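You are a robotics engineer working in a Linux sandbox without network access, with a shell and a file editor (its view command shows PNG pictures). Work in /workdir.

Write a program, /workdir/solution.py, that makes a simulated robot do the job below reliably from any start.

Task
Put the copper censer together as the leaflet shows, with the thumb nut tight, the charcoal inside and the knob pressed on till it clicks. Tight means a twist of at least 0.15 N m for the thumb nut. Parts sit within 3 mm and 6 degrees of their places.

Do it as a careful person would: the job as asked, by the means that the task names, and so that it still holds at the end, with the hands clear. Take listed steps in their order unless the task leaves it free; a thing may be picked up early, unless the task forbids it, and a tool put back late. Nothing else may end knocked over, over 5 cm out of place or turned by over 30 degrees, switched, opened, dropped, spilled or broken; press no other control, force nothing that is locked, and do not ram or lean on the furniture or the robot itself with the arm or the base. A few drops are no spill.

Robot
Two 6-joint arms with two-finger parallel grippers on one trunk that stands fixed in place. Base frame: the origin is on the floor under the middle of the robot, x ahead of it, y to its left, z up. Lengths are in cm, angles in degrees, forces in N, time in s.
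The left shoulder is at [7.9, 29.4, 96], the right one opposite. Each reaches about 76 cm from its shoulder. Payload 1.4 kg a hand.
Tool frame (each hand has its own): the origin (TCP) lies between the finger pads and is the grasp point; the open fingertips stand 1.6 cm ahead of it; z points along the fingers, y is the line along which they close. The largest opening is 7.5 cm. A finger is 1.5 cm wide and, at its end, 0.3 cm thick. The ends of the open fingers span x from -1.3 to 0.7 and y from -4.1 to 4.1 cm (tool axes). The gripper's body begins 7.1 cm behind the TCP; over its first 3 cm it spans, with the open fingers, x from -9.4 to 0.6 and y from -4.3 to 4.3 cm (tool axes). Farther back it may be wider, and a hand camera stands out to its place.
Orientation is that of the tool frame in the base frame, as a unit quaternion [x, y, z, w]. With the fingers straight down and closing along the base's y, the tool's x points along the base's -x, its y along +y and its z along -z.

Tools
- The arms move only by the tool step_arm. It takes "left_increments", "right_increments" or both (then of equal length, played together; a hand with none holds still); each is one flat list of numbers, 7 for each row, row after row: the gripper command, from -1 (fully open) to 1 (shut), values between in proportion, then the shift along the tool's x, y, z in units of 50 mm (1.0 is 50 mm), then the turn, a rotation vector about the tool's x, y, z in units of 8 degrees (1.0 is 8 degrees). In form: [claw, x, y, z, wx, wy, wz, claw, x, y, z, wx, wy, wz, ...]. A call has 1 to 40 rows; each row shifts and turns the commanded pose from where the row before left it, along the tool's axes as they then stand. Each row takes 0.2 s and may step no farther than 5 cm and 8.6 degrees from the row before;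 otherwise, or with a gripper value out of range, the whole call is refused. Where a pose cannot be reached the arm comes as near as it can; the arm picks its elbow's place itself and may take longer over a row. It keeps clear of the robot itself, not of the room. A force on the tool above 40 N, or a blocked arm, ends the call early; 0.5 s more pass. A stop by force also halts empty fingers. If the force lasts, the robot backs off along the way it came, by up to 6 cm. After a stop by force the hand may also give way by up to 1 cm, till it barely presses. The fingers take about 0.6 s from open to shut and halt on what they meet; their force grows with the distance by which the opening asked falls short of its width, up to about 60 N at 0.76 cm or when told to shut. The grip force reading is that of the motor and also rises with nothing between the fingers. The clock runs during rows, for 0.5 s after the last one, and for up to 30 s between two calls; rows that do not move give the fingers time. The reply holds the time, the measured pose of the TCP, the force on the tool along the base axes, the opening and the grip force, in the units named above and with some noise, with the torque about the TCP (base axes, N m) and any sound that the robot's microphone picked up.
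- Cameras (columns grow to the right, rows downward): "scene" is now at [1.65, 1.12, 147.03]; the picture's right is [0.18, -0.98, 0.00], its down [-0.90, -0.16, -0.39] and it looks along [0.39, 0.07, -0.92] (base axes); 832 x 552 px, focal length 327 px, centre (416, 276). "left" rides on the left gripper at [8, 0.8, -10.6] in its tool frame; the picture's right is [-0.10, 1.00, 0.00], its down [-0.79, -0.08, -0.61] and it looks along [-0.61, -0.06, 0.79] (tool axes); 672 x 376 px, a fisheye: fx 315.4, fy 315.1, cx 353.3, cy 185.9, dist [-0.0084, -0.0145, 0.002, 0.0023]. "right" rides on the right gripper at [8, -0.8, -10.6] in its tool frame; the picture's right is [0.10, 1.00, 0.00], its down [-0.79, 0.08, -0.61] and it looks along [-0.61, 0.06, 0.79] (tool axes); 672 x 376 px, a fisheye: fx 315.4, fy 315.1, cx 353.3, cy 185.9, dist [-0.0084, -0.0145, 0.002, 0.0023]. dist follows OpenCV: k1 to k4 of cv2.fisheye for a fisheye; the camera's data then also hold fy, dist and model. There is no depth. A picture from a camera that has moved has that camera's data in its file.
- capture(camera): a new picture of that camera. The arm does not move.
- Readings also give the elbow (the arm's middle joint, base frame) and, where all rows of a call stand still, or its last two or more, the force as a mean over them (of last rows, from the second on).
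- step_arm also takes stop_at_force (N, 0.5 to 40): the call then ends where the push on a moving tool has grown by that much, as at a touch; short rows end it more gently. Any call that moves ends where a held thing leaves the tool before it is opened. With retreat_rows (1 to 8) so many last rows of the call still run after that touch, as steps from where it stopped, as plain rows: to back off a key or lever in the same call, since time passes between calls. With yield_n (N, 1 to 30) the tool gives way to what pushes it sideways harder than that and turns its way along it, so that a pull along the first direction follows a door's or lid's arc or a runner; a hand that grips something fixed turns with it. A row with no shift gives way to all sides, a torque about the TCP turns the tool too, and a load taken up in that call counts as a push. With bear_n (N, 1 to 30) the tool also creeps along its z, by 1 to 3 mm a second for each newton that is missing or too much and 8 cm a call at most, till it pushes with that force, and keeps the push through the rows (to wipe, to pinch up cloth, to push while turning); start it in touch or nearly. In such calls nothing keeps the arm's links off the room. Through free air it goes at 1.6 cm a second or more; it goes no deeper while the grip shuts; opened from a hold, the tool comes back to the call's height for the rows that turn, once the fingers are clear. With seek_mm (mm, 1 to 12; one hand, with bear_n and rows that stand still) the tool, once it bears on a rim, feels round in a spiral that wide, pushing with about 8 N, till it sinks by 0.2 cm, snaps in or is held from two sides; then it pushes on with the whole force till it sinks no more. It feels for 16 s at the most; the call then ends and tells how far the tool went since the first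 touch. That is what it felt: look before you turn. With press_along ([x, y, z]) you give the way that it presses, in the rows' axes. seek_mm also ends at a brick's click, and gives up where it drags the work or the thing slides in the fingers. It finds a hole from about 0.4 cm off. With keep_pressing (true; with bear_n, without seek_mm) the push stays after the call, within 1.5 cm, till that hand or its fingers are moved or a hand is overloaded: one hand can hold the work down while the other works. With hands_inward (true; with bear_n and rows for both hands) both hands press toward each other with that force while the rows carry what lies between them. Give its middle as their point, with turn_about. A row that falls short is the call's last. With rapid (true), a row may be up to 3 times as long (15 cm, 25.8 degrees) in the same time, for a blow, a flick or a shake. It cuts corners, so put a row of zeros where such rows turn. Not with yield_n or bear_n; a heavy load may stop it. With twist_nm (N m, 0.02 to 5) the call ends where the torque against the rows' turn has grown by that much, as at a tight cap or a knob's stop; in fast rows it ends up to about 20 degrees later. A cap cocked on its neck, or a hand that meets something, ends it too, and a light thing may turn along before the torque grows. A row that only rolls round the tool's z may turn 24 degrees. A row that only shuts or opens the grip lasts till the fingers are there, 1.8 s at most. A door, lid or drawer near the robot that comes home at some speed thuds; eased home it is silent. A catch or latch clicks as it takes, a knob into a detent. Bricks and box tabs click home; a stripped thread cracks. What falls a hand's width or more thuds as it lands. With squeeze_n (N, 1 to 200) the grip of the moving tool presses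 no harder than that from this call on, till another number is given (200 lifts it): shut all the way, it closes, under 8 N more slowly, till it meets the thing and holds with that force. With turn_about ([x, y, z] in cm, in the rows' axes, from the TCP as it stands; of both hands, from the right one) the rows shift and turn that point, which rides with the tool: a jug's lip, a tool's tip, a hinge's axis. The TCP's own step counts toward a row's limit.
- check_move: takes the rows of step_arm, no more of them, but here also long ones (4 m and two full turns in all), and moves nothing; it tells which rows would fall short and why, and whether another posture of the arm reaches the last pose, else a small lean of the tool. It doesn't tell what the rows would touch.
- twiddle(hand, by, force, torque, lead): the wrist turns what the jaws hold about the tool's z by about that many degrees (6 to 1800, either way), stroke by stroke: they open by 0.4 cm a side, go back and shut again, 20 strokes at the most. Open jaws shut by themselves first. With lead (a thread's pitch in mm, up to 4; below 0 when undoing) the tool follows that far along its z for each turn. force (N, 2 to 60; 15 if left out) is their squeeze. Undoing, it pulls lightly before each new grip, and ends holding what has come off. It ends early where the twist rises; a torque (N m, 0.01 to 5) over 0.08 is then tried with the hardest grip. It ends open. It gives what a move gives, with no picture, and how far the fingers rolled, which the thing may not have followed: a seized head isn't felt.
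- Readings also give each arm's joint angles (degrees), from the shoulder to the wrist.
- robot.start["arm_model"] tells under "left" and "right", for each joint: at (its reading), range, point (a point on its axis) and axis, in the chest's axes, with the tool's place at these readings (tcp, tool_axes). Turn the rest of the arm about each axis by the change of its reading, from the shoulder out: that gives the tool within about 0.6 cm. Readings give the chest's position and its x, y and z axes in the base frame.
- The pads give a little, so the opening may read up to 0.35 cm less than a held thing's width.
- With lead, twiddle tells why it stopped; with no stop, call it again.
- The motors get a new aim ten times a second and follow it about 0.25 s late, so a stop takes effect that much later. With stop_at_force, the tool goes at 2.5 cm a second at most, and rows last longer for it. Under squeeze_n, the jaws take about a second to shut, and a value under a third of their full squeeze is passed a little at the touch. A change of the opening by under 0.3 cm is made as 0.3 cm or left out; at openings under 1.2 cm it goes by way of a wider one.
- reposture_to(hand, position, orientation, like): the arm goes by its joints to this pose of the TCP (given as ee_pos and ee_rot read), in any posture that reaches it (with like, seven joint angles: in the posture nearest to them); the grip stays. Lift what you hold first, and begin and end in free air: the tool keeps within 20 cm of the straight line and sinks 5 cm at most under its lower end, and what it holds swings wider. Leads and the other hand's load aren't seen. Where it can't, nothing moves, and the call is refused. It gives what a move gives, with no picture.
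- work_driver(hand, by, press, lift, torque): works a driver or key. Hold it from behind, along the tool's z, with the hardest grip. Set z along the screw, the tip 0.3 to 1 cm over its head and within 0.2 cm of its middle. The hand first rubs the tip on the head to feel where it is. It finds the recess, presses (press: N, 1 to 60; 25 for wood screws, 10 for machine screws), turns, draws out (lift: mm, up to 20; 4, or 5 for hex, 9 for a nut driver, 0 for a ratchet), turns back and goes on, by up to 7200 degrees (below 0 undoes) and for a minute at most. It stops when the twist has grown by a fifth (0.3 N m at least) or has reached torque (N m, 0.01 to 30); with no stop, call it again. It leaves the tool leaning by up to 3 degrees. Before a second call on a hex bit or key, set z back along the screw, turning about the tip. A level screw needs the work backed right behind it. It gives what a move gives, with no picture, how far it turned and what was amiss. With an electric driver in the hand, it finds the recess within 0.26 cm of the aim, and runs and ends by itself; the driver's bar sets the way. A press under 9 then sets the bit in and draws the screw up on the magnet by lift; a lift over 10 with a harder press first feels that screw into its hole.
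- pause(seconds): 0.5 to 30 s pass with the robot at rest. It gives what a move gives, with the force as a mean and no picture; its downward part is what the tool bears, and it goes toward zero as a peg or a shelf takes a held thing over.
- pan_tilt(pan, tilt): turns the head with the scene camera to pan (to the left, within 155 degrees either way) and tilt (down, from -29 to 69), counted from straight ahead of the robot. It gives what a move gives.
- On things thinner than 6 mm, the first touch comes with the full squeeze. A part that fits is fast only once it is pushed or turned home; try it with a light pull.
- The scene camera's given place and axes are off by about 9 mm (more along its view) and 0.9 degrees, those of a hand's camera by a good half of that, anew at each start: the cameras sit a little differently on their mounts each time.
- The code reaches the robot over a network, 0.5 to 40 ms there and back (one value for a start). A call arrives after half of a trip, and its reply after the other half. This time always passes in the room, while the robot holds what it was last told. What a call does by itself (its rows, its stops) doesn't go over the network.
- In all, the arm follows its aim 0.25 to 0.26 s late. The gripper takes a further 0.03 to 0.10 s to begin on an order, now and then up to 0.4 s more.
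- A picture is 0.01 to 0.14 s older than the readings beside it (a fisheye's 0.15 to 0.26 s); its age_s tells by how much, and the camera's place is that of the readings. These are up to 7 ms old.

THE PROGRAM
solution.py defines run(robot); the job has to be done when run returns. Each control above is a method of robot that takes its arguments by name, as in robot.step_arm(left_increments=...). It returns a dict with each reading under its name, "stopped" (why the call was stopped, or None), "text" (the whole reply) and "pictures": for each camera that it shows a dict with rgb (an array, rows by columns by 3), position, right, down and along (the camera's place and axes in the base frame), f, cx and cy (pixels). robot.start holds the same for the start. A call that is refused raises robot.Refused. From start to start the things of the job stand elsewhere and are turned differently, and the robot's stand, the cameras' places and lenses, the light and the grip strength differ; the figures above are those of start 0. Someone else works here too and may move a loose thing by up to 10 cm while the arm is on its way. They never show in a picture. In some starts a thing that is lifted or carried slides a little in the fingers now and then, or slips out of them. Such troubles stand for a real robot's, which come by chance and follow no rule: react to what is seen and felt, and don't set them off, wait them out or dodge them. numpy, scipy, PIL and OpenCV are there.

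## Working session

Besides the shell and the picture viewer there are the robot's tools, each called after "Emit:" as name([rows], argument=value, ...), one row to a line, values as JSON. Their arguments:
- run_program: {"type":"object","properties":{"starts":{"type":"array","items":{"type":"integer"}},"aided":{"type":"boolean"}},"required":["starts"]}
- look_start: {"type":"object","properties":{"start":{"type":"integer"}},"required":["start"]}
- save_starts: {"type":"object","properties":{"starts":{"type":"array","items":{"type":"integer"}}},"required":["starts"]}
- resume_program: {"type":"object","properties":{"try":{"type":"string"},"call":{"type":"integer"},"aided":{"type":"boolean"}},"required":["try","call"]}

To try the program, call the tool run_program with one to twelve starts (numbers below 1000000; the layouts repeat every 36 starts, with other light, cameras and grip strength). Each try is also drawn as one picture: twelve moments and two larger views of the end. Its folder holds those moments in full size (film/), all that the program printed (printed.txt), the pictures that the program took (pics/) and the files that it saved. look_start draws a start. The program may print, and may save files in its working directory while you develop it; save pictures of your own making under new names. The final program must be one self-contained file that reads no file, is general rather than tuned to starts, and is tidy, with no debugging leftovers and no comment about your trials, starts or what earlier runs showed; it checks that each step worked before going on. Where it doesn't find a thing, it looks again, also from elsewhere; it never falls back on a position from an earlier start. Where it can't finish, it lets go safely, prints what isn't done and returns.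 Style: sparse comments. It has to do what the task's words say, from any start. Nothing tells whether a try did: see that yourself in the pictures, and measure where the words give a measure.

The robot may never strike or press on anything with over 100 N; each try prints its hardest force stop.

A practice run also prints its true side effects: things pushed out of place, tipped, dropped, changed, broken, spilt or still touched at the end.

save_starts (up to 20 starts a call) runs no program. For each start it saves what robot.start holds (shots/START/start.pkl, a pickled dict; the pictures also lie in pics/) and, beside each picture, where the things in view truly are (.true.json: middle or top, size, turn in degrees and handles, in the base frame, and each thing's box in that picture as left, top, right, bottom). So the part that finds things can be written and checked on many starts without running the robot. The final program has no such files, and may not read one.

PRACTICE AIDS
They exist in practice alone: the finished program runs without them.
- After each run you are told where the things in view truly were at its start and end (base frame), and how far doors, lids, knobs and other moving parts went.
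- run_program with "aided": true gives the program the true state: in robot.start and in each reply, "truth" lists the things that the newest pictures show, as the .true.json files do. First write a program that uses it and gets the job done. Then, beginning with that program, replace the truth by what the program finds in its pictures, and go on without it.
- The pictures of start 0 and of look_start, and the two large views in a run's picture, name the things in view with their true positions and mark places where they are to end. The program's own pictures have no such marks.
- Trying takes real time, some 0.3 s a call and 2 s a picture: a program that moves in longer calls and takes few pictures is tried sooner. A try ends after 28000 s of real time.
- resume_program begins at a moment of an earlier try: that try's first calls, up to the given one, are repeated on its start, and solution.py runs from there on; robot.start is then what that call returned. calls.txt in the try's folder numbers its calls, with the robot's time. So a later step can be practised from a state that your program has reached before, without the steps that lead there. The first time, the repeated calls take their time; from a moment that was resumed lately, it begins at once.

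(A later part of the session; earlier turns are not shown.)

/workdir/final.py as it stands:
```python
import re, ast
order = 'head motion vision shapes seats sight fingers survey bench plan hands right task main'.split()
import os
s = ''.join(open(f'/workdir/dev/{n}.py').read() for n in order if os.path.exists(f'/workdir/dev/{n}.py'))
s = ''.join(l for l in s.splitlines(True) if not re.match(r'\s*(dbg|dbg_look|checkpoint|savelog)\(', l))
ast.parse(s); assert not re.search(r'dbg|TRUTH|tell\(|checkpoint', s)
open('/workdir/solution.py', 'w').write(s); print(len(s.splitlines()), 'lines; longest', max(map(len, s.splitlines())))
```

```bash
cd /workdir; cp -r dev dev_ctx10; python3 final.py; python3 dev/lint.py; wc -l solution.py; awk 'length>120' solution.py | wc -l; sed -n 1,520p solution.py
```

```text
2074 lines; longest 120
undefined names set()
self attrs undefined set()
unused set()
caught unused locals {'base', 'z'}
unused consts set()
2074 solution.py
0
"""Put the copper censer together: foot, stem, ash dish, bowl, thumb nut, fire pan, charcoal, lid, knob.

Every part is a solid of revolution. The scene camera finds the parts; the hands' cameras then fit their outlines,
which also gives each hand's true pose and the seat of a part in the fingers. Each step is checked by sight, touch
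or sound; after any trouble the table is surveyed anew and the step is taken up again.

Lengths are in cm and forces in N; angles are in degrees, except in rotation vectors.
"""
from collections import namedtuple

import numpy as np
import cv2
from scipy.spatial.transform import Rotation

TABLE, FULL_OPEN = 74.0, 7.5
UP = np.array([0.0, 0.0, 1.0])

# The joints that move, the play that friction leaves in each, and how far each gives under a load.
MOVING = [0, 1, 3, 4, 5, 6]
PLAY = np.array([0.45, 0.038, 0.037, 0.95, 0.85, 0.85])
GIVE = np.array([0, 0.009, 0.005, 0.02, 0.03, 0.03])


def turn(v):
    return cv2.Rodrigues(np.asarray(v, float))[0]


def turn_of(R):
    return Rotation.from_matrix(R).as_rotvec()


def unit(v):
    return v / np.linalg.norm(v, axis=-1, keepdims=True)


def eased(rows):
    """Shares of a move, one for each row, slow at both ends."""
    n = int(1.4 * rows) + 1
    u = np.arange(1, n + 1) / n
    return 0.25 * u + 0.75 * u * u * (3 - 2 * u)


def attitude(yaw, lean, bank=0.0):
    """Fingers down, then leaning by `lean` degrees toward the heading `yaw`."""
    R = Rotation.from_euler('ZXY', [yaw, bank, -lean], degrees=True).as_matrix()
    return R @ np.diag([-1.0, 1.0, -1.0])


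def tipping(yaw, tilt):
    """The turn that tips a thing as a hand leans."""
    return attitude(yaw, tilt) @ attitude(yaw, 0).T


class Trouble(Exception):
    pass


class Arm:
    """One arm. Poses are true ones, as far as its camera tells; moves make up for the play in each joint."""

    def __init__(self, link, name):
        self.link, self.name = link, name
        model = link.state['arm_model'][name]
        chest = np.array(link.state['chest position'], float)
        self.zero = np.array(model['at'])[MOVING]
        self.limits = np.array(model['range'])[MOVING]
        self.points = np.array(model['point'])[MOVING] + chest
        self.axes = unit(np.array(model['axis'])[MOVING])
        self.tcp = np.array(model['tcp']) + chest
        self.tool = Rotation.from_matrix(np.array(model['tool_axes']).T).as_matrix()
        self.base = self.points[0, :2]
        self.side = 1 if self.base[1] > 0 else -1
        self.claw = -1.0
        self.shift, self.twist = np.zeros(3), np.zeros(3)
        self.sag, self.stiffness, self.weight = np.zeros(6), np.ones(6), 0.0
        self.doubt = np.diag(np.r_[[0.5] * 3, [0.05] * 3] ** 2)
        self.load = self.hold = self.hold_seen = self.route = self.mount = self.grey = self.view = None
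        self.read()
        self.aim, self.seen_from = self.q.copy(), self.p

    def chain(self, q):
        """The tool's pose as the motors tell it, with each joint's axis and a point on that."""
        R, t, axes, points = np.eye(3), np.zeros(3), [], []
        for a, p, d in zip(self.axes, self.points, np.radians(q - self.zero)):
            axes.append(R @ a)
            points.append(R @ p + t)
            Q = turn(a * d)
            t, R = t + R @ (p - Q @ p), R @ Q
        return R @ self.tcp + t, R @ self.tool, np.array(axes), np.array(points)

    def jacobian(self, q):
        p, R, axes, points = self.chain(q)
        return p + self.shift, turn(self.twist @ axes[3:]) @ R, np.vstack([np.cross(axes, p - points).T, axes.T])

    def fk(self, q):
        p, R, axes, _ = self.chain(q)
        return p + self.shift, turn(self.twist @ axes[3:]) @ R

    def ik(self, p, R, q=None, spare=0.0):
        """Joint angles for a pose, or None where it is out of reach."""
        q = np.array([-self.side * self.heading(p), 25, 90, 55, 90, 0] if q is None else q, float)
        weight = np.array([1, 1, 1, 20, 20, 20.0])
        low, high = self.limits[:, 0] + 2 + spare, self.limits[:, 1] - 2 - spare
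        low[1:3] = -21 + spare, 24 + 6 * spare
        for _ in range(25):
            p0, R0, J = self.jacobian(q)
            e, J = np.r_[p - p0, turn_of(R @ R0.T)] * weight, J * weight[:, None]
            if np.abs(e).max() < 2e-3:
                return q
            d = np.degrees(np.linalg.solve(J.T @ J + 0.05 * np.eye(6), J.T @ e))
            q = np.clip(q + d * min(1, 25 / np.abs(d).max()), low, high)
        return None

    def reaches(self, p, R, rise):
        q = self.ik(p, R, spare=2)
        return q is not None and self.ik(p + UP * rise, R, q, spare=1) is not None

    def heading(self, p):
        return np.degrees(np.arctan2(p[1] - self.base[1], p[0] - self.base[0]))

    def read(self):
        """Take the readings; the TCP's and the elbow's places refine the rounded joint angles."""
        s, n = self.link.state, self.name
        q = np.array(s[n + '_joint angles'])[MOVING]
        p, R, axes, points = self.chain(q)
        elbow = np.zeros((3, 6))
        elbow[:, :2] = np.cross(axes[:2], points[2] - points[:2]).T
        read = Rotation.from_quat(s[n + '_ee_rot']).as_matrix()
        A = np.vstack([np.cross(axes, p - points).T / 0.01, axes.T / 7e-4, elbow / 0.015, np.eye(6) / 5e-4])
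        b = np.r_[(s[n + '_ee_pos'] - p) / 0.01, turn_of(read @ R.T) / 7e-4,
                  (s[n + '_elbow'] - points[2]) / 0.015, np.zeros(6)]
        self.q = q + np.degrees(np.linalg.lstsq(A, b, rcond=None)[0])
        self.p, self.R = self.fk(self.q)
        self.width = s[n + '_gripper_width']

    def correct(self, shift, twist):
        self.shift = self.shift + shift
        self.twist = self.twist + np.linalg.solve(self.chain(self.q)[2][3:].T, twist)
        self.p, self.R = self.fk(self.q)

    def spot(self, point):
        """Where a point that is given in tool axes stands."""
        return self.p + self.R @ point

    def held(self):
        return self.hold.moved(self.R, self.p)

    def play(self, aims, **options):
        """Send a list of joint aims as rows."""
        for i in range(0, len(aims), 40):
            rows, (p0, R0) = [], self.chain(self.aim)[:2]
            for q in aims[i:i + 40]:
                p, R = self.chain(q)[:2]
                rows += [self.claw, *(R0.T @ (p - p0) / 5), *(np.degrees(turn_of(R0.T @ R)) / 8)]
                p0, R0 = p, R
            options[self.name + '_increments'] = [float(v) for v in rows]
            reply = self.link.call('step_arm', **options)
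            stopped, short = reply['stopped'], any('out of reach' in key for key in reply)
            self.aim = self.q.copy() if stopped else self.q + self.sag if short else q
            self.check_load('left the tool' in (stopped or ''))
            if stopped or short:
                raise Trouble(stopped or f'the {self.name} arm fell short of its aim')

    def check_load(self, lost=False):
        if self.load and (lost or self.width < 0.5 * GRIPS[self.load.name].width):
            self.load.at[:2] = self.held().at[:2]
            name, self.load, self.hold = self.load.name, None, None
            self.bear(0)
            raise Trouble(f'the {NAMES[name]} slipped out of the fingers')

    def bear(self, weight):
        self.sag = self.sag + GIVE * self.jacobian(self.q)[2][2] * (weight - self.weight)
        self.weight = weight

    def usual_play(self, q):
        """Each joint's play; at the shoulder and the elbow it grows with the load that they bear."""
        p, _, _, points = self.chain(q)
        play = PLAY.copy()
        play[1:3] *= np.maximum(np.linalg.norm((p - points[1:3])[:, :2], axis=1), 18) * (1 + self.weight / 30)
        return play

    def follow(self, path, free=True, force=0.0):
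        """Run through a joint path, leading each joint by its play in the way that it goes; press down with `force`."""
        start, begun, path = self.q.copy(), self.p, np.array(path)
        idle = np.abs(path - start).max(0) < 0.15
        lead = self.aim - start - self.sag + GIVE * self.jacobian(start)[2][2] * force
        anchor, aims = start.copy(), []
        for q in path:
            going, play = np.abs(q - anchor) > 0.06, self.usual_play(q) * self.stiffness
            wanted = np.where(going, np.sign(q - anchor) * play, np.clip(lead, -play, play))
            lead = lead + np.clip(wanted * ~idle - lead, -2.5, 2.5)
            anchor = np.where(going, q, anchor)
            aims.append(np.where(idle, start, q) + self.sag + lead - GIVE * self.jacobian(q)[2][2] * force)
        self.play(self.in_steps(aims + aims[-1:]))
        if free:
            late = path[-1] - (path[-4] if len(path) > 3 else start)
            driven = ~idle & (np.abs(late) > 0.15) & (np.sign(late) == np.sign(lead))
            off = self.aim - self.q - self.sag
            slid = idle & (np.abs(self.q - start) > 0.3)
            miss = np.where(driven, path[-1] - self.q, off - np.clip(off, -1.3 * play, 1.3 * play) * ~slid)
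            share = np.where(driven, np.clip(np.linalg.norm(self.p - begun) / 15, 0.2, 0.7), 0.7)
            self.sag = self.sag + (0.7 + share) / 2 * miss
            self.stiffness = np.clip(self.stiffness * (1 + np.sign(lead) * (0.7 - share) / 2 * miss / play), 0.6, 1.5)

    def in_steps(self, aims):
        out, last = [], self.aim
        for q in aims:
            (p0, R0), (p1, R1) = self.fk(last), self.fk(q)
            n = int(max(np.linalg.norm(p1 - p0) / 4.5, np.degrees(np.linalg.norm(turn_of(R0.T @ R1))) / 8)) + 1
            out += [last + (q - last) * (k + 1) / n for k in range(n)]
            last = q
        return out

    def line(self, p, R, step, q=None):
        """Joint path along a straight line, eased at both ends; None where part of it is out of reach."""
        q = self.q if q is None else q
        p0, R0 = self.fk(q)
        w = turn_of(R @ R0.T)
        path = []
        for u in eased(max(np.linalg.norm(p - p0) / step, np.degrees(np.linalg.norm(w)) / (2.0 + step))):
            q = self.ik(p0 + u * (p - p0), turn(u * w) @ R0, q)
            if q is None:
                return None
            path.append(q)
        return path

    def sweep(self, goal, step=3.0, q=None):
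        """Joint path straight in the joints."""
        q = self.q if q is None else q
        rows = max(np.linalg.norm(self.fk(goal)[0] - self.fk(q)[0]) / step, np.abs(goal - q).max() / (2.0 + step))
        return [q + u * (goal - q) for u in eased(rows)]

    def way(self, p, R, step, q=None):
        """A straight line where the arm can follow one, else a sweep; None where the pose is out of reach."""
        goal = self.ik(p, R)
        return self.line(p, R, step, q) or (None if goal is None else self.sweep(goal, step, q))

    def orbit(self, centre, roll, p, R, rise=0.0, step=8):
        """Joint path that turns the pose (p, R) about an upright axis till the hand's roll is about `roll`."""
        path, q, angle = [], self.q, self.roll() - roll
        off, askew = self.p - p, turn_of(self.R @ R.T)
        for u in eased(abs(angle) / step):
            Q, fade = turn(np.radians(angle) * u * UP), max(1 - 2 * u, 0)
            q = self.ik(centre + Q @ (p + fade * off - centre) + UP * rise * u, Q @ turn(fade * askew) @ R, q)
            if q is None:
                break
            path.append(q)
        if not path:
            raise Trouble(f'the {self.name} arm has no room to turn')
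        return path

    def roll(self):
        """The last joint's angle, clockwise as the hand looks."""
        return self.q[5] * np.sign(self.axes[5] @ self.tool[:, 2])

    def yaw(self):
        return np.degrees(np.arctan2(-self.R[0, 1], self.R[1, 1]))

    def go(self, p, R, step=1.5, free=True):
        path = self.way(p, R, step)
        if path is None:
            raise Trouble(f'the {self.name} arm cannot reach {np.round(p, 1)}')
        self.follow(path, free)

    def turns_to(self, point, goal):
        """The turns of the shoulder and the wrist alone that bring a point of the tool (tool axes) to `goal`."""
        q = self.q.copy()
        for _ in range(4):
            p, R, J = self.jacobian(q)
            J = J[:3] + np.cross(J[3:].T, R @ point).T
            q[[1, 3, 4]] += np.degrees(np.linalg.solve(J[:, [1, 3, 4]], goal - p - R @ point))
        return q - self.q

    def nudge(self, point, goal, within=0.05, tries=6):
        """Set the wrist so that the shoulder alone will lower a point to `goal`. A run-up makes joints stop truly."""
        for _ in range(tries):
            need = self.turns_to(point, goal) * [0, 0, 0, 1, 1, 0]
            need *= np.abs(need) > np.degrees(within / 24)
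            if not need.any():
                return
            back = np.where(np.abs(need) < 1.5, need - 2.0 * (need != 0), 0)
            rows = int(np.abs(need - back).max() / 0.7) + 1
            self.follow([self.q + back * u for u in (0.5, 1, 1) if back.any()]
                        + [self.q + back + (need - back) * min(k / rows, 1) for k in range(1, rows + 2)])

    def dip(self, point, z, force=4.0, free=False):
        """Take a point to the level z by the shoulder alone, on an arc that the other joints' play cannot spoil."""
        way = np.sign(self.spot(point)[2] - z)
        for first in (True, False, False, False, False):
            lever = -self.jacobian(self.q)[2][2, 1]
            left = way * np.degrees((self.spot(point)[2] - z) / lever)
            beyond = way * (self.aim - self.q - self.sag)[1] - self.usual_play(self.q)[1] * self.stiffness[1]
            spare = force * lever * GIVE[1] - beyond
            if left < 0.2 or spare < 0.15:
                break
            if first:
                rows = int(left / 0.45) + 2
                self.follow([self.q + way * left * (k + 1) / rows * np.eye(6)[1] for k in range(rows)], free)
            else:
                self.play([self.aim + way * min(left + 0.2, spare, 0.7) * np.eye(6)[1]] * 2)

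    def place(self, point, goal, within, level):
        """Bring a point to `goal` in free air, to `within` sideways and to `level` in height."""
        for _ in range(6):
            miss = self.spot(point) - goal
            if abs(miss[2]) > level:
                self.nudge(point, goal, 2 * within, 1)
                self.dip(point, goal[2], free=True)
            elif np.linalg.norm(miss[:2]) > within:
                self.nudge(point, goal + UP * miss[2], 0.7 * within, 2)

    def stir(self, small, large, turns=2):
        """Lead the wrist round a spiral from `small` to `large` degrees, and back to where it began."""
        u = np.arange(1, 6 * turns + 1) / (6 * turns)
        angle = 2 * np.pi * (turns * u + large)
        aims = np.tile(self.aim, (len(u) + 2, 1))
        aims[:-2, 3:5] += (small + (large - small) * u[:, None]) * np.c_[np.cos(angle), np.sin(angle)]
        self.play(list(aims))

    def push(self, way, rows=2):
        """Move the aim by `way`, whatever the arm does: it gives way, so this sets how hard it presses."""
        step = np.degrees(np.linalg.solve(self.jacobian(self.q)[2], np.r_[way, 0, 0, 0]))
        self.play([self.aim + step * (k + 1) / rows for k in range(rows)])

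    def press(self, point, force):
        """Push straight down with a point of the tool: each joint's aim leads by what its share of the force needs."""
        _, R, J = self.jacobian(self.q)
        lever = -(J[:3] + np.cross(J[3:].T, R @ point).T)[2]
        load = GIVE * lever * force
        goal = self.q + self.sag + load + np.clip(load, -self.usual_play(self.q), self.usual_play(self.q))
        self.play([self.aim + u * (goal - self.aim) for u in eased(max(np.abs(goal - self.aim).max(), 2))])

    def rest(self):
        """Wait till the arm has stopped creeping."""
        for _ in range(4):
            before = self.p
            self.link.call('pause', seconds=0.5)
            self.check_load()
            if np.linalg.norm(self.p - before) < 0.06:
                break

    def grip(self, width, squeeze=200, rows=2):
        self.claw = float(np.clip(1 - 2 * width / FULL_OPEN, -1, 1))
        self.play([self.aim] * rows, squeeze_n=squeeze)


class Link:
    """The robot, with its newest readings."""

    def __init__(self, robot):
        self.robot, self.state, self.arms, self.heard = robot, robot.start, [], ''
        self.arms = [Arm(self, 'left'), Arm(self, 'right')]

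    def call(self, control, **arguments):
        try:
            reply = getattr(self.robot, control)(**arguments)
        except self.robot.Refused as refusal:
            raise Trouble(f'{control} was refused: {refusal}') from refusal
        self.heard += str(reply.get('heard', ''))
        if 'left_ee_pos' in reply:
            self.state = reply
            for arm in self.arms:
                arm.read()
        return reply


class Camera:
    """A picture with the place of the camera that took it."""

    def __init__(self, shot):
        self.rgb = np.asarray(shot['rgb'], np.float32)
        self.size = np.array(self.rgb.shape[1::-1])
        self.at = np.array(shot['position'], float)
        self.R = Rotation.from_matrix(np.array([shot['right'], shot['down'], shot['along']]).T).as_matrix()
        self.f = np.array([shot['f'], shot.get('fy', shot['f'])])
        self.centre = np.array([shot['cx'], shot['cy']])
        self.dist = np.array(shot['dist']) if shot.get('model') == 'fisheye' else None

    def bend(self, angle):
        return angle * (1 + sum(k * angle ** (2 * i + 2) for i, k in enumerate(self.dist)))

    def project(self, points):
        c = (points - self.at) @ self.R
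        if self.dist is None:
            return c[..., :2] / np.maximum(c[..., 2:], 1e-3) * self.f + self.centre
        r = np.maximum(np.hypot(c[..., :1], c[..., 1:2]), 1e-9)
        return c[..., :2] / r * self.bend(np.minimum(np.arctan2(r, c[..., 2:]), 1.5)) * self.f + self.centre

    def rays(self, pixels):
        m = (pixels - self.centre) / self.f
        if self.dist is None:
            return unit(np.concatenate([m, np.ones_like(m[..., :1])], -1)) @ self.R.T
        r = np.maximum(np.linalg.norm(m, axis=-1, keepdims=True), 1e-9)
        angle = r.copy()
        for _ in range(6):
            angle += r - self.bend(angle)
        return np.concatenate([m / r * np.sin(angle), np.cos(angle)], -1) @ self.R.T

    def sees(self, pixels, margin=3):
        inside = np.all((pixels >= margin) & (pixels < self.size - margin), -1)
        if self.dist is not None:
            inside &= np.linalg.norm((pixels - self.centre) / self.f, axis=-1) < 1.03
        return inside


def sample(image, pixels):
    pixels = pixels.astype(np.float32)
    return cv2.remap(image, pixels[..., 0], pixels[..., 1], cv2.INTER_LINEAR, borderMode=cv2.BORDER_REPLICATE)


class Shape:
    """A solid of revolution. Each piece is a material with its profile (r, z), run with the solid on the left."""

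    def __init__(self, *pieces, creases=(), solid=True, mark=None):
        a, b, stuff, joined = [], [], [], []
        for material, profile in pieces:
            profile = np.array(profile, float).reshape(-1, 2)
            a += list(profile[:-1])
            b += list(profile[1:])
            stuff += [material] * (len(profile) - 1)
            joined += [True] * (len(profile) - 2) + [False]
        self.solid, self.mark, self.creases = solid, mark, np.array(creases, float).reshape(-1, 2)
        self.a, self.b, self.stuff = np.array(a), np.array(b), np.array(stuff)
        self.run = unit(self.b - self.a)
        self.normal = np.c_[self.run[:, 1], -self.run[:, 0]]
        self.radius, self.height = np.maximum(self.a, self.b).max(0)
        self.corners = [i for i in np.flatnonzero(joined) if self.run[i] @ self.normal[i + 1] > 0]

    def depth(self, up):
        """How far the shape reaches below the middle of its underside when its axis stands along `up`."""
        return (np.r_[self.a, self.b] @ [np.hypot(up[0], up[1]), -up[2]]).max()

    def hit(self, eye, rays):
        """Distance along each ray to the surface and the piece of the profile that it meets; in the shape's frame."""
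        d = rays[:, None, :]
        nr, nz = self.normal.T
        c = (self.normal * self.a).sum(1)
        g0, g1 = c - nz * eye[2], -nz * d[..., 2]
        A = nr ** 2 * (d[..., 0] ** 2 + d[..., 1] ** 2) - g1 ** 2
        B = nr ** 2 * (d[..., 0] * eye[0] + d[..., 1] * eye[1]) - g0 * g1
        C = nr ** 2 * (eye[0] ** 2 + eye[1] ** 2) - g0 ** 2
        square = np.where(np.abs(nr) < 1e-6, 0, B * B - A * C)
        root = np.sqrt(np.maximum(square, 0))
        best = np.full(A.shape, np.inf)
        for sign in (-1, 1):
            t = (-B + sign * root) / np.where(np.abs(A) < 1e-12, 1e-12, A)
            r = np.hypot(eye[0] + t * d[..., 0], eye[1] + t * d[..., 1]) - self.a[:, 0]
            z = eye[2] + t * d[..., 2] - self.a[:, 1]
            along = r * self.run[:, 0] + z * self.run[:, 1]
            on = (square >= 0) & (t > 0) & (np.abs(r * nr + z * nz) < 1e-4)
            on &= (along >= 0) & (along <= np.linalg.norm(self.b - self.a, axis=1))
            best = np.where(on, np.minimum(best, t), best)
        return best.min(1), best.argmin(1)

    def edges(self, eye, gap):
        """Points where an edge may show, with tangent, outward way, piece of the profile and whether it is a crease."""
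        rho, phi0 = max(np.hypot(eye[0], eye[1]), 1e-6), np.arctan2(eye[1], eye[0])
        nr, nz = self.normal.T
        level = nr * self.a[:, 0] - nz * (eye[2] - self.a[:, 1])
        out = []

        def add(r, z, phi, n, circle, i, crease):
            c, s, o = np.cos(phi + phi0), np.sin(phi + phi0), np.ones_like(phi)
            tangent = [-s, c, 0 * o] if circle else [self.run[i, 0] * c, self.run[i, 0] * s, self.run[i, 1] * o]
            out.append(np.c_[r * c, r * s, z * o, *tangent, n[0] * c, n[0] * s, n[1] * o, i * o, crease * o])

        def around(r):
            n = max(12, int(2 * np.pi * r / gap))
            return (np.arange(n) + 0.5) * 2 * np.pi / n

        for i in self.corners:
            phi = around(self.b[i, 0])
            phi = phi[(nr[i] * rho * np.cos(phi) > level[i]) != (nr[i + 1] * rho * np.cos(phi) > level[i + 1])]
            add(*self.b[i], phi, self.normal[i] + self.normal[i + 1], True, i, False)
        for i in np.flatnonzero((nr > 0.05) & (np.abs(level) < nr * rho)):
            n = int(np.linalg.norm(self.b[i] - self.a[i]) / gap + 0.5)
            r, z = (self.a[i] + (np.arange(n)[:, None] + 0.5) / max(n, 1) * (self.b[i] - self.a[i])).T
            for sign in (-1, 1):
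                add(r, z, np.full(n, sign * np.arccos(level[i] / (nr[i] * rho))), self.normal[i], False, i, False)
        for r, z in self.creases:
            add(r, z, around(max(r, 0.6)), (-1, 0), True, np.linalg.norm(self.b - (r, z), axis=1).argmin(), True)
        out = np.vstack(out)
        return out[:, :3], out[:, 3:6], out[:, 6:9], out[:, 9].astype(int), out[:, 10] > 0


class Body:
    """A shape standing at `at` (the middle of its underside), with its axis along `up`."""

    def __init__(self, shape, at, up=UP):
        self.shape, self.at, self.up = shape, np.array(at, float), unit(np.array(up, float))

    def axes(self):
        x = unit(np.cross([0.0, 1.0, 0.0] if abs(self.up[1]) < 0.9 else UP, self.up))
        return np.c_[x, np.cross(self.up, x), self.up]

    def point(self, height):
        return self.at + height * self.up

    def middle(self):
        return self.point(self.shape.height / 2)

    def top(self):
        return self.at[2] + self.shape.depth(-self.up)

    def tilt(self):
        return np.degrees(np.arctan2(np.hypot(self.up[0], self.up[1]), self.up[2]))

    def heading(self):
        """The heading of a hand that leans as the body does."""
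        return np.degrees(np.arctan2(-self.up[1], -self.up[0]))

    def moved(self, R, shift):
        return Body(self.shape, R @ self.at + shift, R @ self.up)

    def hit(self, eye, rays):
        R = self.axes()
        return self.shape.hit((eye - self.at) @ R, rays @ R)

    def overlaps(self, other, eye):
        ways = [body.middle() - eye for body in (self, other)]
```

```bash
cd /workdir; sed -n 520,1000p solution.py
```

```text
        ways = [body.middle() - eye for body in (self, other)]
        sizes = [np.hypot(body.shape.radius, body.shape.height / 2) for body in (self, other)]
        spread = sum(np.arcsin(min(size / np.linalg.norm(way), 1)) for size, way in zip(sizes, ways))
        return unit(ways[0]) @ unit(ways[1]) > np.cos(spread)

    def outline(self, cam, others=(), gap=2.5):
        """Visible edge points: in space, in the picture, their outward normals there, materials, and creases."""
        R = self.axes()
        pixel = np.linalg.norm(self.middle() - cam.at) / cam.f[0]
        X, tangent, way, piece, crease = self.shape.edges((cam.at - self.at) @ R, gap * pixel)
        X, tangent, way = X @ R.T + self.at, tangent @ R.T, way @ R.T
        far = np.linalg.norm(X - cam.at, axis=1)
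        out = unit(np.cross(tangent, X - cam.at))
        out *= np.where((out * way).sum(1) < 0, -1, 1)[:, None]
        keep = self.hit(cam.at, unit(X - cam.at + out * 0.004 * ~crease[:, None]))[0] > far - 0.12
        behind, what = self.hit(cam.at, unit(X + 1.5 * pixel * out - cam.at))
        stuff = self.shape.stuff[piece]
        keep &= crease | np.isinf(behind) | (self.shape.stuff[what] != stuff)
        for other in filter(lambda other: self.overlaps(other, cam.at), others):
            for step in (-2, 2):
                behind, what = other.hit(cam.at, unit(X + step * pixel * out - cam.at))
                keep &= behind > far
                if step > 0:
                    keep &= crease | np.isinf(behind) | (other.shape.stuff[what] != stuff)
        uv = cam.project(X)
        along = unit(cam.project(X + 0.01 * tangent) - uv + 1e-12)
        normal = np.c_[along[:, 1], -along[:, 0]]
        normal *= np.sign(((cam.project(X + 0.01 * out) - uv) * normal).sum(1))[:, None]
        keep &= cam.sees(uv)
        return X[keep], uv[keep], normal[keep], stuff[keep], crease[keep]


def resting(shape, place, yaw, tilt):
    """A tipped shape that touches the table, with its middle over a place."""
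    up = tipping(yaw, tilt) @ UP
    return Body(shape, np.r_[place[:2] - up[:2] * shape.height / 2, TABLE + shape.depth(up)], up)


# A circle on a black part: a gain (below 0 where its inside is the darker) and the least contrast that shows it.
Mark = namedtuple('Mark', 'height radius gain contrast')
SHAPES = {
    'foot': Shape(('green', [(0, 0), (5.29, 0), (5.59, 0.31), (5.59, 1.56), (4.89, 2.24), (3.6, 2.4), (0.29, 2.4)]),
                  ('brass', [(0.29, 2.4), (0.29, 9.11), (0.19, 9.29), (0, 9.29)]), solid=False),
    'stem': Shape(('wood', [(0.36, 0), (1.39, 0), (1.39, 0.84), (0.98, 1.28), (1.27, 1.87), (1.27, 2.08), (0.98, 2.65),
                            (1.4, 3.12), (1.4, 3.97), (0.36, 3.97), (0.36, 0)]), creases=[(0.36, 3.97)]),
    'dish': Shape(('brass', [(1, 0), (2.76, 0), (2.8, 1.18), (2.63, 1.18), (2.59, 0.22), (0.31, 0.22), (0.31, 0),
                             (1, 0)])),
    'bowl': Shape(('copper', [(0.28, 0), (1.65, 0), (1.65, 0.3), (1.5, 0.3), (1.5, 1.6), (3.05, 1.6), (4.12, 2.55),
                              (4.66, 3.94), (4.84, 4.96), (4.5, 4.96), (4.41, 3.94), (3.95, 2.75), (2.95, 1.79),
                              (0.28, 1.79), (0.28, 0)]), creases=[(4.5, 4.96), (0.28, 1.79)]),
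    'nut': Shape(('brass', [(0.29, 0), (0.93, 0), (0.93, 0.49), (1.37, 0.49), (1.37, 1.25), (1.24, 1.38), (0.29, 1.38),
                            (0.29, 0)]), creases=[(0.29, 1.38)]),
    'pan': Shape(('black', [(0, 2.57), (2.3, 2.57), (2.3, 0), (2.48, 0), (2.47, 3.27), (2.3, 3.27), (2.3, 2.77),
                            (0, 2.77)]), mark=Mark(3.3, 2.3, -4, 0.4)),
    'disc': Shape(('black', [(0, 0), (1.55, 0), (1.64, 0.09), (1.64, 1.19), (1.55, 1.28), (0, 1.28)]),
                  mark=Mark(1.12, 1.63, 8, 0.7)),
    'lid': Shape(('copper', [(0, 0), (4.46, 0), (4.46, 0.56), (4.94, 0.56), (4.94, 0.78), (4.65, 0.78), (4.36, 1.9),
                             (3.5, 2.98), (2.65, 3.62), (0.84, 4.1)]),
                 ('brass', [(0.84, 4.1), (0.84, 5.57), (0.35, 5.57), (0.35, 6.32), (0.23, 6.47), (0, 6.47)])),
    'knob': Shape(('wood', [(0, 0), (1.01, 0), (1.23, 0.37), (1.23, 1.62), (0.56, 2.42), (0, 2.5)])),
}
NAMES = {'foot': 'foot', 'stem': 'stem', 'dish': 'ash dish', 'bowl': 'bowl', 'nut': 'thumb nut', 'pan': 'fire pan',
         'disc': 'charcoal', 'lid': 'lid', 'knob': 'knob'}
BY_SIZE = ('foot', 'lid', 'bowl', 'dish', 'pan', 'stem', 'disc', 'nut', 'knob')

# The height of each part's underside in the finished censer, in the leaflet's order.
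SEATS = {'foot': 0.0, 'stem': 2.4, 'dish': 6.4, 'bowl': 6.67, 'nut': 8.45, 'pan': 8.45, 'disc': 11.22, 'lid': 11.07,
         'knob': 16.68}
SUPPORTS = {'pan': 'bowl', 'disc': 'pan', 'lid': 'bowl', 'knob': 'lid'}
SLACK = {'pan': 0.17, 'disc': 0.19, 'lid': 0.22, 'knob': 0.25}
DEPTHS = {'lid': 0.22, 'knob': 0.35}
THREADED = ('stem', 'dish', 'bowl')
ROD, PAN_RIM = 9.29, 0.5
PITCH, STROKE, TURNING_WIDTH, TIGHT = 0.1, 104, 4.0, 0.15

# The tilts at which a fallen part can come to rest.
LIES = {'stem': (90,), 'dish': (90, 180), 'bowl': (43, 180), 'nut': (90, 180), 'pan': (90, 180), 'disc': (90,),
        'knob': (90,)}
REVERSIBLE = ('stem', 'disc')
ATTEMPTS = 10


def ramp(x, a, b):
    return np.clip((x - a) / (b - a), 0, 1)


def table_colour(cam):
    """The grey of the table's middle, which the other colours are measured against."""
    grid = np.stack(np.meshgrid(np.arange(43, 55, 0.5), np.arange(-20, 20, 0.5), [TABLE]), -1).reshape(1, -1, 3)
    uv = cam.project(grid)
    px = sample(cv2.blur(cam.rgb, (3, 3)), uv)[cam.sees(uv)]
    px = px[px.mean(1) > 0.6 * np.percentile(px.mean(1), 75)]
    tint = np.log((px[:, 0] + px[:, 1] + 8) / (px[:, 2] + 4))
    return np.median(px[tint <= np.percentile(tint, 50)], 0)


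def materials(cam, grey):
    """For each material, a map of how much each pixel looks like it."""
    c = np.log((cv2.GaussianBlur(cam.rgb, (0, 0), 0.7) + 4) / (grey + 4)).astype(np.float32)
    u, v, light = c[..., 0] - c[..., 1], c[..., 1] - c[..., 2], c[..., 1]
    yellow = ramp(v - 1.3 * u, 0.12, 0.32)
    red = ramp(u, 0.14, 0.22) * (1 - yellow)
    shiny = u + 0.25 * light
    smooth = cv2.GaussianBlur(np.dstack([u, v]), (0, 0), 1.0)
    return {'green': ramp(u, -0.035, -0.075) * ramp(v, 0.03, 0.09) * ramp(light, -1.1, -0.8),
            'brass': yellow * ramp(u, 0.0, 0.08),
            'copper': red * ramp(shiny, 0.12, 0.24),
            'wood': red * ramp(shiny, 0.36, 0.22) * ramp(light, -0.25, -0.5),
            'black': ramp(light, -0.65, -0.9) * ramp(u, 0.2, 0.1),
            'light': light, 'red': u,
            'table': ramp(np.abs(smooth[..., 0]), 0.09, 0.05) * ramp(np.abs(smooth[..., 1]), 0.08, 0.05)
            * ramp(light, -0.8, -0.6) * ramp(light, 0.3, 0.2)}


def stuff_along(cam, stuff, pixels):
    out = np.zeros(pixels.shape[:2], np.float32)
    for material in set(stuff):
        out[stuff == material] = sample(cam.looks[material], pixels[stuff == material])
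    return out


def stuff_across(cam, stuff, inner, outer):
    """How much both sides of an edge look like its material.

    Where shadow, sheen or mirrored copper spoil the colour of black and wooden parts, the other side is the measure."""
    (dark, light), (tint, red) = ([sample(cam.looks[key], side) for side in (inner, outer)] for key in ('light', 'red'))
    black, wood = (stuff == 'black')[:, None], (stuff == 'wood')[:, None]
    mirroring = black * ramp(dark, -1.2, -1.6) * ramp(tint, 0.6, 0.45) * ramp(red - tint, 0.08, 0.2)
    sheen = black * ramp(light - dark, 0.2, 0.4) * ramp(np.abs(tint), 0.1, 0.06)
    sheen = (sheen + wood * ramp(tint - red, 0.08, 0.14) * ramp(tint, 0.3, 0.2)) * ramp(dark, -0.3, -0.5)
    alike = np.where(black, ramp(light - dark, 0.4, 0.15), 1)
    inside = np.maximum(stuff_along(cam, stuff, inner), np.maximum(mirroring, sheen))
    return inside, stuff_along(cam, stuff, outer) * alike


def search(cam, bodies, reach, others=(), scales=(1.0,)):
    """Slide the bodies' outline over the picture, up to `reach` cm; gives the best score and the shift in space."""
    uv, normal, stuff, core = [], [], [], []
    for body in bodies:
        _, at, out, material, crease = body.outline(cam, [b for b in [*bodies, *others] if b is not body])
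        uv, normal, stuff = [*uv, *at[~crease]], [*normal, *out[~crease]], [*stuff, *material[~crease]]
        core += list((at[~crease] + cam.project(body.middle())) / 2)
    if len(uv) < 12:
        return None, np.zeros(3)
    uv, normal, stuff, core = (np.array(v)[::1 + len(uv) // 90] for v in (uv, normal, stuff, core))
    middle = np.mean([body.middle() for body in bodies], 0)
    far, centre = np.linalg.norm(middle - cam.at), cam.project(middle)
    pixel = far / cam.f[0]
    band = np.clip(0.14 * max(body.shape.radius for body in bodies) / pixel, 1.5, 4)
    n = min(int(reach / pixel / (0.6 * band)) + 1, 60)
    steps = np.arange(-n, n + 1) * 0.6 * band
    shifts = np.stack(np.meshgrid(steps, steps), -1).reshape(1, -1, 2)
    best = (-1.0, None, None)
    for scale in scales:
        at, deep = (centre + (p - centre) * scale for p in (uv, core))
        inner, outer = stuff_across(cam, stuff, *((at + side * band * normal)[:, None] + shifts for side in (-1, 1)))
        within = stuff_along(cam, stuff, deep[:, None] + shifts)
        shown = 1 - sample(cam.hidden, at[:, None] + shifts)
        share = 0.25 * (len(bodies) == 1 and bodies[0].shape.solid)
        score = (shown * ((1 - share) * inner + share * within - outer)).sum(0)
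        score /= np.maximum(shown.sum(0), 0.45 * len(at))
        if score.max() > best[0]:
            best = (float(score.max()), shifts[0, score.argmax()], scale)
    score, shift, scale = best
    return score, cam.at + cam.rays(centre + shift) * far / scale - middle


def match(cam, body, others, reach):
    """Look across the outline for the picture's edges; gives the points, normals, offsets in pixels and weights."""
    X, uv, normal, stuff, crease = body.outline(cam, others)
    keep = sample(cam.hidden, uv[None])[0] < 0.5 if len(X) else slice(None)
    X, uv, normal, stuff, crease = X[keep], uv[keep], normal[keep], stuff[keep], crease[keep]
    if not len(X):
        return X, normal, np.zeros(0), np.zeros(0), crease
    s = np.arange(-reach - 3, reach + 3.1, 0.5)
    line = uv[:, None] + s[:, None] * normal[:, None]
    beside = normal[:, None, ::-1] * [1, -1]
    colour = sum(sample(cam.rgb, line + k * beside) for k in (-1, 0, 1)) / 3
    change = colour[:, 8:-4] - colour[:, 4:-8]
    slope = np.linalg.norm(colour[:, 2:] - colour[:, :-2], axis=2)
    slope = cv2.GaussianBlur(slope, (5, 1), 1.0)
    inside, outside = stuff_across(cam, stuff, line[:, 1:-11], line[:, 11:-1])
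    fits = np.where(crease[:, None], inside * ramp(-change.sum(2) / (colour[:, 4:-8].sum(2) + 20), 0.03, 0.3),
                    np.clip(inside - outside, 0, 1))
    mid = slope[:, 5:-5]
    peak = (mid >= slope[:, 4:-6]) & (mid > slope[:, 6:-4])
    merit = peak * fits * np.sqrt(mid) * np.exp(-0.5 * (s[6:-6] / reach) ** 2)
    rows, k = np.arange(len(X)), merit.argmax(1)
    a, b, c = (slope[rows, k + 5 + i] for i in (-1, 0, 1))
    offset = s[k + 6] + 0.25 * (a - c) / np.minimum(a - 2 * b + c, -1e-6)
    weight = (merit[rows, k] > 0) * ramp(fits[rows, k], 0.15, 0.6) * ramp(b, 2, 9)
    return X, normal, np.where(weight > 0, offset, 0), weight, crease


def pull(cam, X, normal):
    """How many pixels each edge point moves along its normal for each cm that it moves in space."""
    uv = cam.project(X)
    return np.stack([((cam.project(X + 1e-3 * e) - uv) * normal).sum(1) * 1e3 for e in np.eye(3)], 1)


def on_edges(offset, weight, crease):
    """How many points of an outline lie on an edge of the picture."""
    return ((weight > 0.05) & (np.abs(offset) < 1.0) & ~crease).sum()


def evidence(cam, body, others, reach):
    """The edges found for a body: points, pulls, offsets, weights for a fit, and the share that fits."""
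    X, normal, offset, weight, crease = match(cam, body, others, reach)
    share = on_edges(offset, weight, crease) / max((~crease).sum(), 15)
    weight = weight / (1 + (offset / (0.25 * reach)) ** 2) ** 2
    return X, pull(cam, X, normal), offset, weight / 0.4 ** 2 / (1 + weight.sum() / 50), share


def fit_body(cam, body, others, loose, tilt, reaches=(6, 4, 3, 2, 2)):
    """Fit a body's place and axis to the picture, within about `loose` cm and `tilt` degrees of where it is."""
    prior = np.diag(1 / np.r_[np.ones(3) * loose, np.ones(3) * np.radians(tilt)] ** 2)
    middle, x = body.middle(), np.zeros(6)
    for reach in (*reaches, 0):
        fitted = body.moved(turn(x[3:]), middle + x[:3] - turn(x[3:]) @ middle)
        if reach:
            X, G, offset, weight, share = evidence(cam, fitted, others, reach)
            J = np.c_[G, np.cross(X - middle - x[:3], G)]
            x += np.linalg.solve(J.T @ (J * weight[:, None]) + prior, J.T @ (weight * offset) - prior @ x)
    return fitted, share


def find_mark(cam, body, reach):
    """Shift a black body to where the picture best shows its round mark; gives the contrast and the shifted body."""
    height, radius, gain, _ = body.shape.mark
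    steps = np.arange(-reach, reach, 0.025)
    shifts = np.stack(np.meshgrid(steps, steps, [0]), -1).reshape(-1, 1, 3)
    shifts = shifts[np.linalg.norm(shifts[:, 0], axis=1) < reach]
    blue = np.log(cv2.GaussianBlur(cam.rgb[..., 2], (0, 0), 0.7) + 4)
    centres, around = body.point(height) + shifts, ring(48) @ body.axes().T
    circles = [cam.project(centres + around * (radius + band)) for band in (-0.09, 0.09)]
    shown = 1 - sample(cam.hidden, circles[1])
    contrast = (shown * np.tanh(gain * (sample(blue, circles[0]) - sample(blue, circles[1])))).sum(1)
    contrast /= np.maximum(shown.sum(1), 24)
    return contrast.max(), body.moved(np.eye(3), np.median(shifts[contrast > contrast.max() - 0.01, 0], 0))


def find_propped(cam, pan):
    """The same for the charcoal propped on the pan's rim, which gets the benefit of the doubt."""
    at = np.r_[pan.at[:2], TABLE + SEATS['disc'] + 0.37]
    finds = [find_mark(cam, Body(SHAPES['disc'], at + 0.72 * way, unit(UP - 0.22 * way)), 0.15) for way in ring(16)]
    contrast, body = max(finds, key=lambda find: find[0])
    return contrast + 0.08, body


def inner_edges(cam, body):
    """How clearly the picture has edges along the circles inside a body's outline, more than just beside them."""
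    image, scores = np.log(cv2.GaussianBlur(cam.rgb, (0, 0), 0.7) + 12), [0.0]
    for r, z in np.unique(body.shape.b[body.shape.b[:, 0] > 0.1], axis=0):
        X = body.point(z) + ring(48) @ body.axes().T * r
        uv = cam.project(X)
        normal = unit(np.roll(uv, 1, 0) - np.roll(uv, -1, 0))[:, ::-1] * [1, -1]
        line = uv[:, None] + np.arange(-4.5, 4.6, 1.5)[:, None] * normal[:, None]
        shown = body.hit(cam.at, unit(X - cam.at))[0] > np.linalg.norm(X - cam.at, axis=1) - 0.12
        shown &= (sample(cam.hidden, line) < 0.5).all(1) & cam.sees(uv)
        if r > 0.5:
            shown &= np.isfinite(body.hit(cam.at, cam.rays(line[:, [0, -1]]).reshape(-1, 3))[0]).reshape(-1, 2).all(1)
        colour = sample(image, line)
        steps = np.linalg.norm(colour[:, 2:] - colour[:, :-2], axis=2)
        scores.append((shown * np.tanh(8 * (steps[:, 2] - (steps[:, 0] + steps[:, 4]) / 2))).mean())
    return sum(scores)


FINGER = np.array([[0.86, 0.18, 1.3], [0.86, 0.62, -1.3], [0.86, 2.35, -5.6],
                   [-0.14, 0.0, 1.25], [-2.64, 0.0, -1.3], [-7.04, 0.1, -5.6]])


def finger_corners(side, width):
    """The outer edge on the camera's side, then the inner edge on the far side; from the tip up, in tool axes."""
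    return (FINGER + [0, width / 2, 0]) * [1, side, 1]


def find_mount(cam, p, R, width):
    """How far the camera sits from its stated place (tool axes), from the fingers' outline; with the contrast found."""
    points, normals = [], []
    for side in (1, -1):
        v = finger_corners(side, width) @ R.T + p
        middle = cam.project(v[[1, 4]]).mean(0)
        for a, b in ((v[0], v[1]), (v[1], (v[1] + v[2]) / 2), (v[3] * 0.7 + v[4] * 0.3, v[4])):
            line = a + np.linspace(0.05, 0.95, 10)[:, None] * (b - a)
            across = unit(cam.project(b) - cam.project(a))[::-1] * [1, -1]
            points.append(line)
            normals.append(np.tile(across * np.sign(across @ (cam.project(line[5]) - middle)), (10, 1)))
    points, normals = np.vstack(points), np.vstack(normals)
    grey = cv2.GaussianBlur(cam.rgb.mean(2), (0, 0), 0.6)
    best, score = np.zeros(3), 0.0
    for step, n, band in ((0.15, 10, 3.0), (0.05, 7, 1.5), (0.02, 5, 1.0)):
        k = np.arange(-n, n + 1) * step
        shifts = best + np.stack(np.meshgrid(k, k, k), -1).reshape(-1, 3)
        uv = cam.project(points - (shifts @ R.T)[:, None])
        inner, outer = sample(grey, uv - band * normals), sample(grey, uv + band * normals)
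        contrast = ((outer - inner) / (outer + inner + 10)).mean(1)
        best, score = shifts[contrast.argmax()], max(score, contrast.max())
    return best, score


def finger_mask(cam, p, R, width):
    mask = np.zeros(cam.rgb.shape[:2], np.uint8)
    u = np.linspace(0, 1, 8)[:, None]
    for side in (1, -1):
        v = finger_corners(side, width)
        v = np.vstack([v, v[:3] * [1, 0, 1] + [0, side * width / 2, 0]]).reshape(3, 3, 3)
        for a, b in zip(u[:-1], u[1:]):
            for k, stretch in ((0, 1.0), (1, 1.3)):
                piece = np.vstack([v[:, k] + stretch * t * (v[:, k + 1] - v[:, k]) for t in (a, b)])
                cv2.fillConvexPoly(mask, cv2.convexHull(np.int32(cam.project(piece @ R.T + p).round())), 1)
    y = np.linspace(-1, 1, 15) * (width / 2 + 3)
    body = np.r_[np.c_[0.7 + 0 * y, y, -6.2 + 0 * y], np.c_[0.7 + 0 * y, -y, -14 + 0 * y]]
    cv2.fillPoly(mask, [np.int32(cam.project(body @ R.T + p))], 1)
    return cv2.dilate(mask, cv2.getStructuringElement(cv2.MORPH_ELLIPSE, (7, 7))).astype(np.float32)


def on_level(cam, point, z):
    """Where the ray through a point meets the level z."""
    return cam.at + (point - cam.at) * (z - cam.at[2]) / (point[2] - cam.at[2])


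def ring(n):
    angle = np.arange(n) * 2 * np.pi / n
    return np.c_[np.cos(angle), np.sin(angle), 0 * angle]


def table_around(cam, body):
    """The share of the ground round a body that looks like the table."""
    rings = np.stack([np.r_[body.middle()[:2], TABLE] + ring(24) * (body.shape.radius + gap) for gap in (1.2, 2.2)])
    free = np.isinf(body.hit(cam.at, unit(rings.reshape(-1, 3) - cam.at))[0])
    return float(sample(cam.looks['table'], cam.project(rings)).ravel()[free].mean())


def find_on_table(cam, group, known):
    """How well and where a picture best shows a group of bodies (the first on the table), apart from known ones."""
    base = group[0]
    least = 0.75 if base.shape.stuff[0] == 'black' else 0.55 if base.shape.solid else 0.4
    best, half = (least, None), np.mean([b.middle() for b in group], 0) - base.at
    steps = np.arange(-4, 4.1, 0.5)
    tile = np.stack(np.meshgrid(steps, steps, [min(base.shape.height / 2, 2.5)]), -1)[:, :, 0]
    for x in np.arange(25, 78, 7.0):
        for y in np.arange(-56, 57, 7.0):
            at = np.array([x - half[0], y - half[1], base.at[2]])
            uv = cam.project([x, y, TABLE] + tile)
            if (sample(cam.looks[base.shape.stuff[0]], uv) * cam.sees(uv)).sum() < 4:
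                continue
            for reach, scales in ((4.0, (1.0,)), (0.8, (0.95, 1.05))):
                score, shift = search(cam, [b.moved(np.eye(3), at - base.at) for b in group], reach, scales=scales)
                at = on_level(cam, at + shift + half, base.at[2] + half[2]) - half
            ray = unit(at + half - cam.at)[None]
            if score and score > best[0] and all(np.isinf(other.hit(cam.at, ray)[0][0]) for other in known):
                score *= ramp(table_around(cam, Body(base.shape, at, base.up)), 0.1, 0.45)
                best = max(best, (score, at), key=lambda b: b[0])
    return best


def lies(part):
    """The ways in which a part can rest on the table, as headings and tilts."""
    yaws = range(0, 180 if part.name in REVERSIBLE else 360, 30)
    return [(0, 0)] + [(yaw, tilt) for tilt in LIES.get(part.name, ()) for yaw in (yaws if tilt < 180 else [0])]


def in_view(cam, body, others):
    """The share of a body that the picture should show."""
    X = np.vstack([body.middle(), body.middle() + ring(8) * (body.shape.radius + 0.5)])
    uv, far = cam.project(X), np.linalg.norm(X - cam.at, axis=1)
    free = cam.sees(uv, 10) & (sample(cam.hidden, uv[None])[0] < 0.5)
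    for other in others:
        free &= other.hit(cam.at, unit(X - cam.at))[0] > far
    return free.mean()


def within(body, other):
    """Tell whether a body would stand inside a larger one."""
    radii = body.shape.radius, other.shape.radius
    return radii[0] < radii[1] and np.linalg.norm(body.middle() - other.middle()) < 0.4 * radii[1] + radii[0] * 1.3


def find_bounds(cam, parts):
    """The table's front edge (x), the span of y that surely is table, and the leaflet's foot (x, least y, most y)."""
    low = min(part.at[1] - part.shape.radius for part in parts)
    high = max(part.at[1] + part.shape.radius for part in parts)
    xs, ys = np.arange(18, 85, 0.5), np.arange(low - 5, high + 5, 0.5)
    uv = cam.project(np.stack(np.meshgrid(xs, ys, [TABLE], indexing='ij'), -1)[:, :, 0])
    table = sample(cam.looks['table'], uv)[:, np.abs(ys - (low + high) / 2) < 20].mean(1) > 0.8
    front = min([part.at[0] - part.shape.radius for part in parts] + list(xs[table][:1] + 2.0))
    colour = sample(cv2.blur(cam.rgb, (3, 3)), uv) / cam.grey
    paper = (colour.min(2) > 1.05) & (colour[..., 1] > 1.13) & (xs > front + 15)[:, None]
    rows = np.flatnonzero(paper.sum(1) > 40)
    if not len(rows):
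        return front, (low, high), (max(part.at[0] + part.shape.radius for part in parts), low, high)
    span = ys[paper[rows[0]:rows[0] + 6].mean(0) > 0.5]
    return front, (low, high), (xs[rows[0]] - 1.0, np.median(span) - 24, np.median(span) + 24)


class Part(Body):
    def __init__(self, name, at, fitted=False, spare=0.0):
        super().__init__(SHAPES[name], at)
        self.name, self.fitted, self.spare = name, fitted or name == 'foot', spare
        self.doubt, self.stray, self.route = 2.0, np.zeros(2), None
        self.lost = self.missed = self.fallen = False


def grouped(parts):
    """The censer as far as it is built, then each loose part."""
    stack = [part for part in parts if part.fitted]
    return [stack] * bool(stack) + [[part] for part in parts if not part.fitted]


class Bench:
    """What is known of the parts, and the ways of looking at them."""

    def __init__(self, robot):
        self.link = Link(robot)
        self.arms = self.link.arms
        self.parts = {name: Part(name, TABLE * UP) for name in BY_SIZE}
        for part in self.parts.values():
            part.lost = True
        self.scene_shift, self.bounds, self.leeway, self.retries, self.twists = np.zeros(3), None, 0, 0, []

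    def standing(self):
        return [self.parts[name] for name in SEATS if not self.parts[name].lost]

    def others(self, part):
        return [other for other in self.standing() if other is not part]

    def groups(self):
        return grouped(self.standing())

    def scene(self, tilt=57):
        self.link.call('pan_tilt', pan=0, tilt=tilt)
        cam = Camera(self.link.call('capture', camera='scene')['pictures']['scene'])
        cam.at = cam.at + self.scene_shift
        cam.grey = table_colour(cam)
        cam.looks, cam.hidden = materials(cam, cam.grey), np.zeros(cam.rgb.shape[:2], np.float32)
        return cam

    def picture(self, arm):
        """A picture of the hand's camera, with the tool's pose."""
        arm.rest()
        cam = Camera(self.link.call('capture', camera=arm.name)['pictures'][arm.name])
        p, R, axes, _ = arm.chain(arm.q)
        if arm.mount is None:
            offset, contrast = find_mount(cam, p, R, arm.width)
            if contrast < 0.25:
                raise Trouble(f'the {arm.name} camera does not show its fingers')
            arm.mount = ((cam.at - p) @ R, R.T @ cam.R, offset)
        place, facing, offset = arm.mount
        R = cam.R @ facing.T
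        p, R = cam.at - R @ place + arm.shift, turn(arm.twist @ axes[3:]) @ R
        cam.at, cam.R = p + R @ (place + offset), R @ facing
        if arm.grey is None:
            arm.grey = table_colour(cam)
        cam.looks, cam.hidden = materials(cam, arm.grey), finger_mask(cam, p, R, arm.width)
        return cam, p, R

    def look(self, arm, wanted=None, ignored=None):
        """Fit the hand's true pose, the held part and the places of the parts in view; gives the parts seen."""
        cam, p, R = self.picture(arm)
        gone = np.linalg.norm(arm.p - arm.seen_from)
        arm.doubt = arm.doubt + np.diag(np.r_[[0.05 + 0.008 * gone] * 3, [np.radians(0.3 + 0.025 * gone)] * 3] ** 2)
        arm.seen_from = arm.p
        if arm.load:
            self.check_hold(arm, cam, p, R)
        held = [arm.hold.moved(R, p)] if arm.load else []
        found = []
        for group in filter(None, ([part for part in group if part is not ignored] for group in self.groups())):
            middle = np.mean([part.middle() for part in group], 0)
            far = np.linalg.norm(middle - cam.at)
            if far < 48 and unit(middle - cam.at) @ cam.R[:, 2] > 0.45 and not group[0].missed:
                blur = np.sqrt(group[0].doubt ** 2 + arm.doubt[0, 0] + arm.doubt[3, 3] * far ** 2)
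                reach = np.clip(2.5 * blur, 2.5 if wanted in group else 1.0, 4.5)
                others = [part for part in self.standing() if part not in group] + held
                score, shift = search(cam, group, reach, others, (0.95, 1.0, 1.05) if blur > 0.8 else (1.0,))
                if score and score > (0.5 if group[0].shape.solid else 0.35):
                    found.append((group, middle, shift))
                elif score is not None and score < 0.2 and not group[0].fitted:
                    group[0].missed = in_view(cam, group[0], others) > 0.3 + far / 150
        seen = self.fit_view(arm, cam, p, found, held)
        arm.view = cam
        return seen
```

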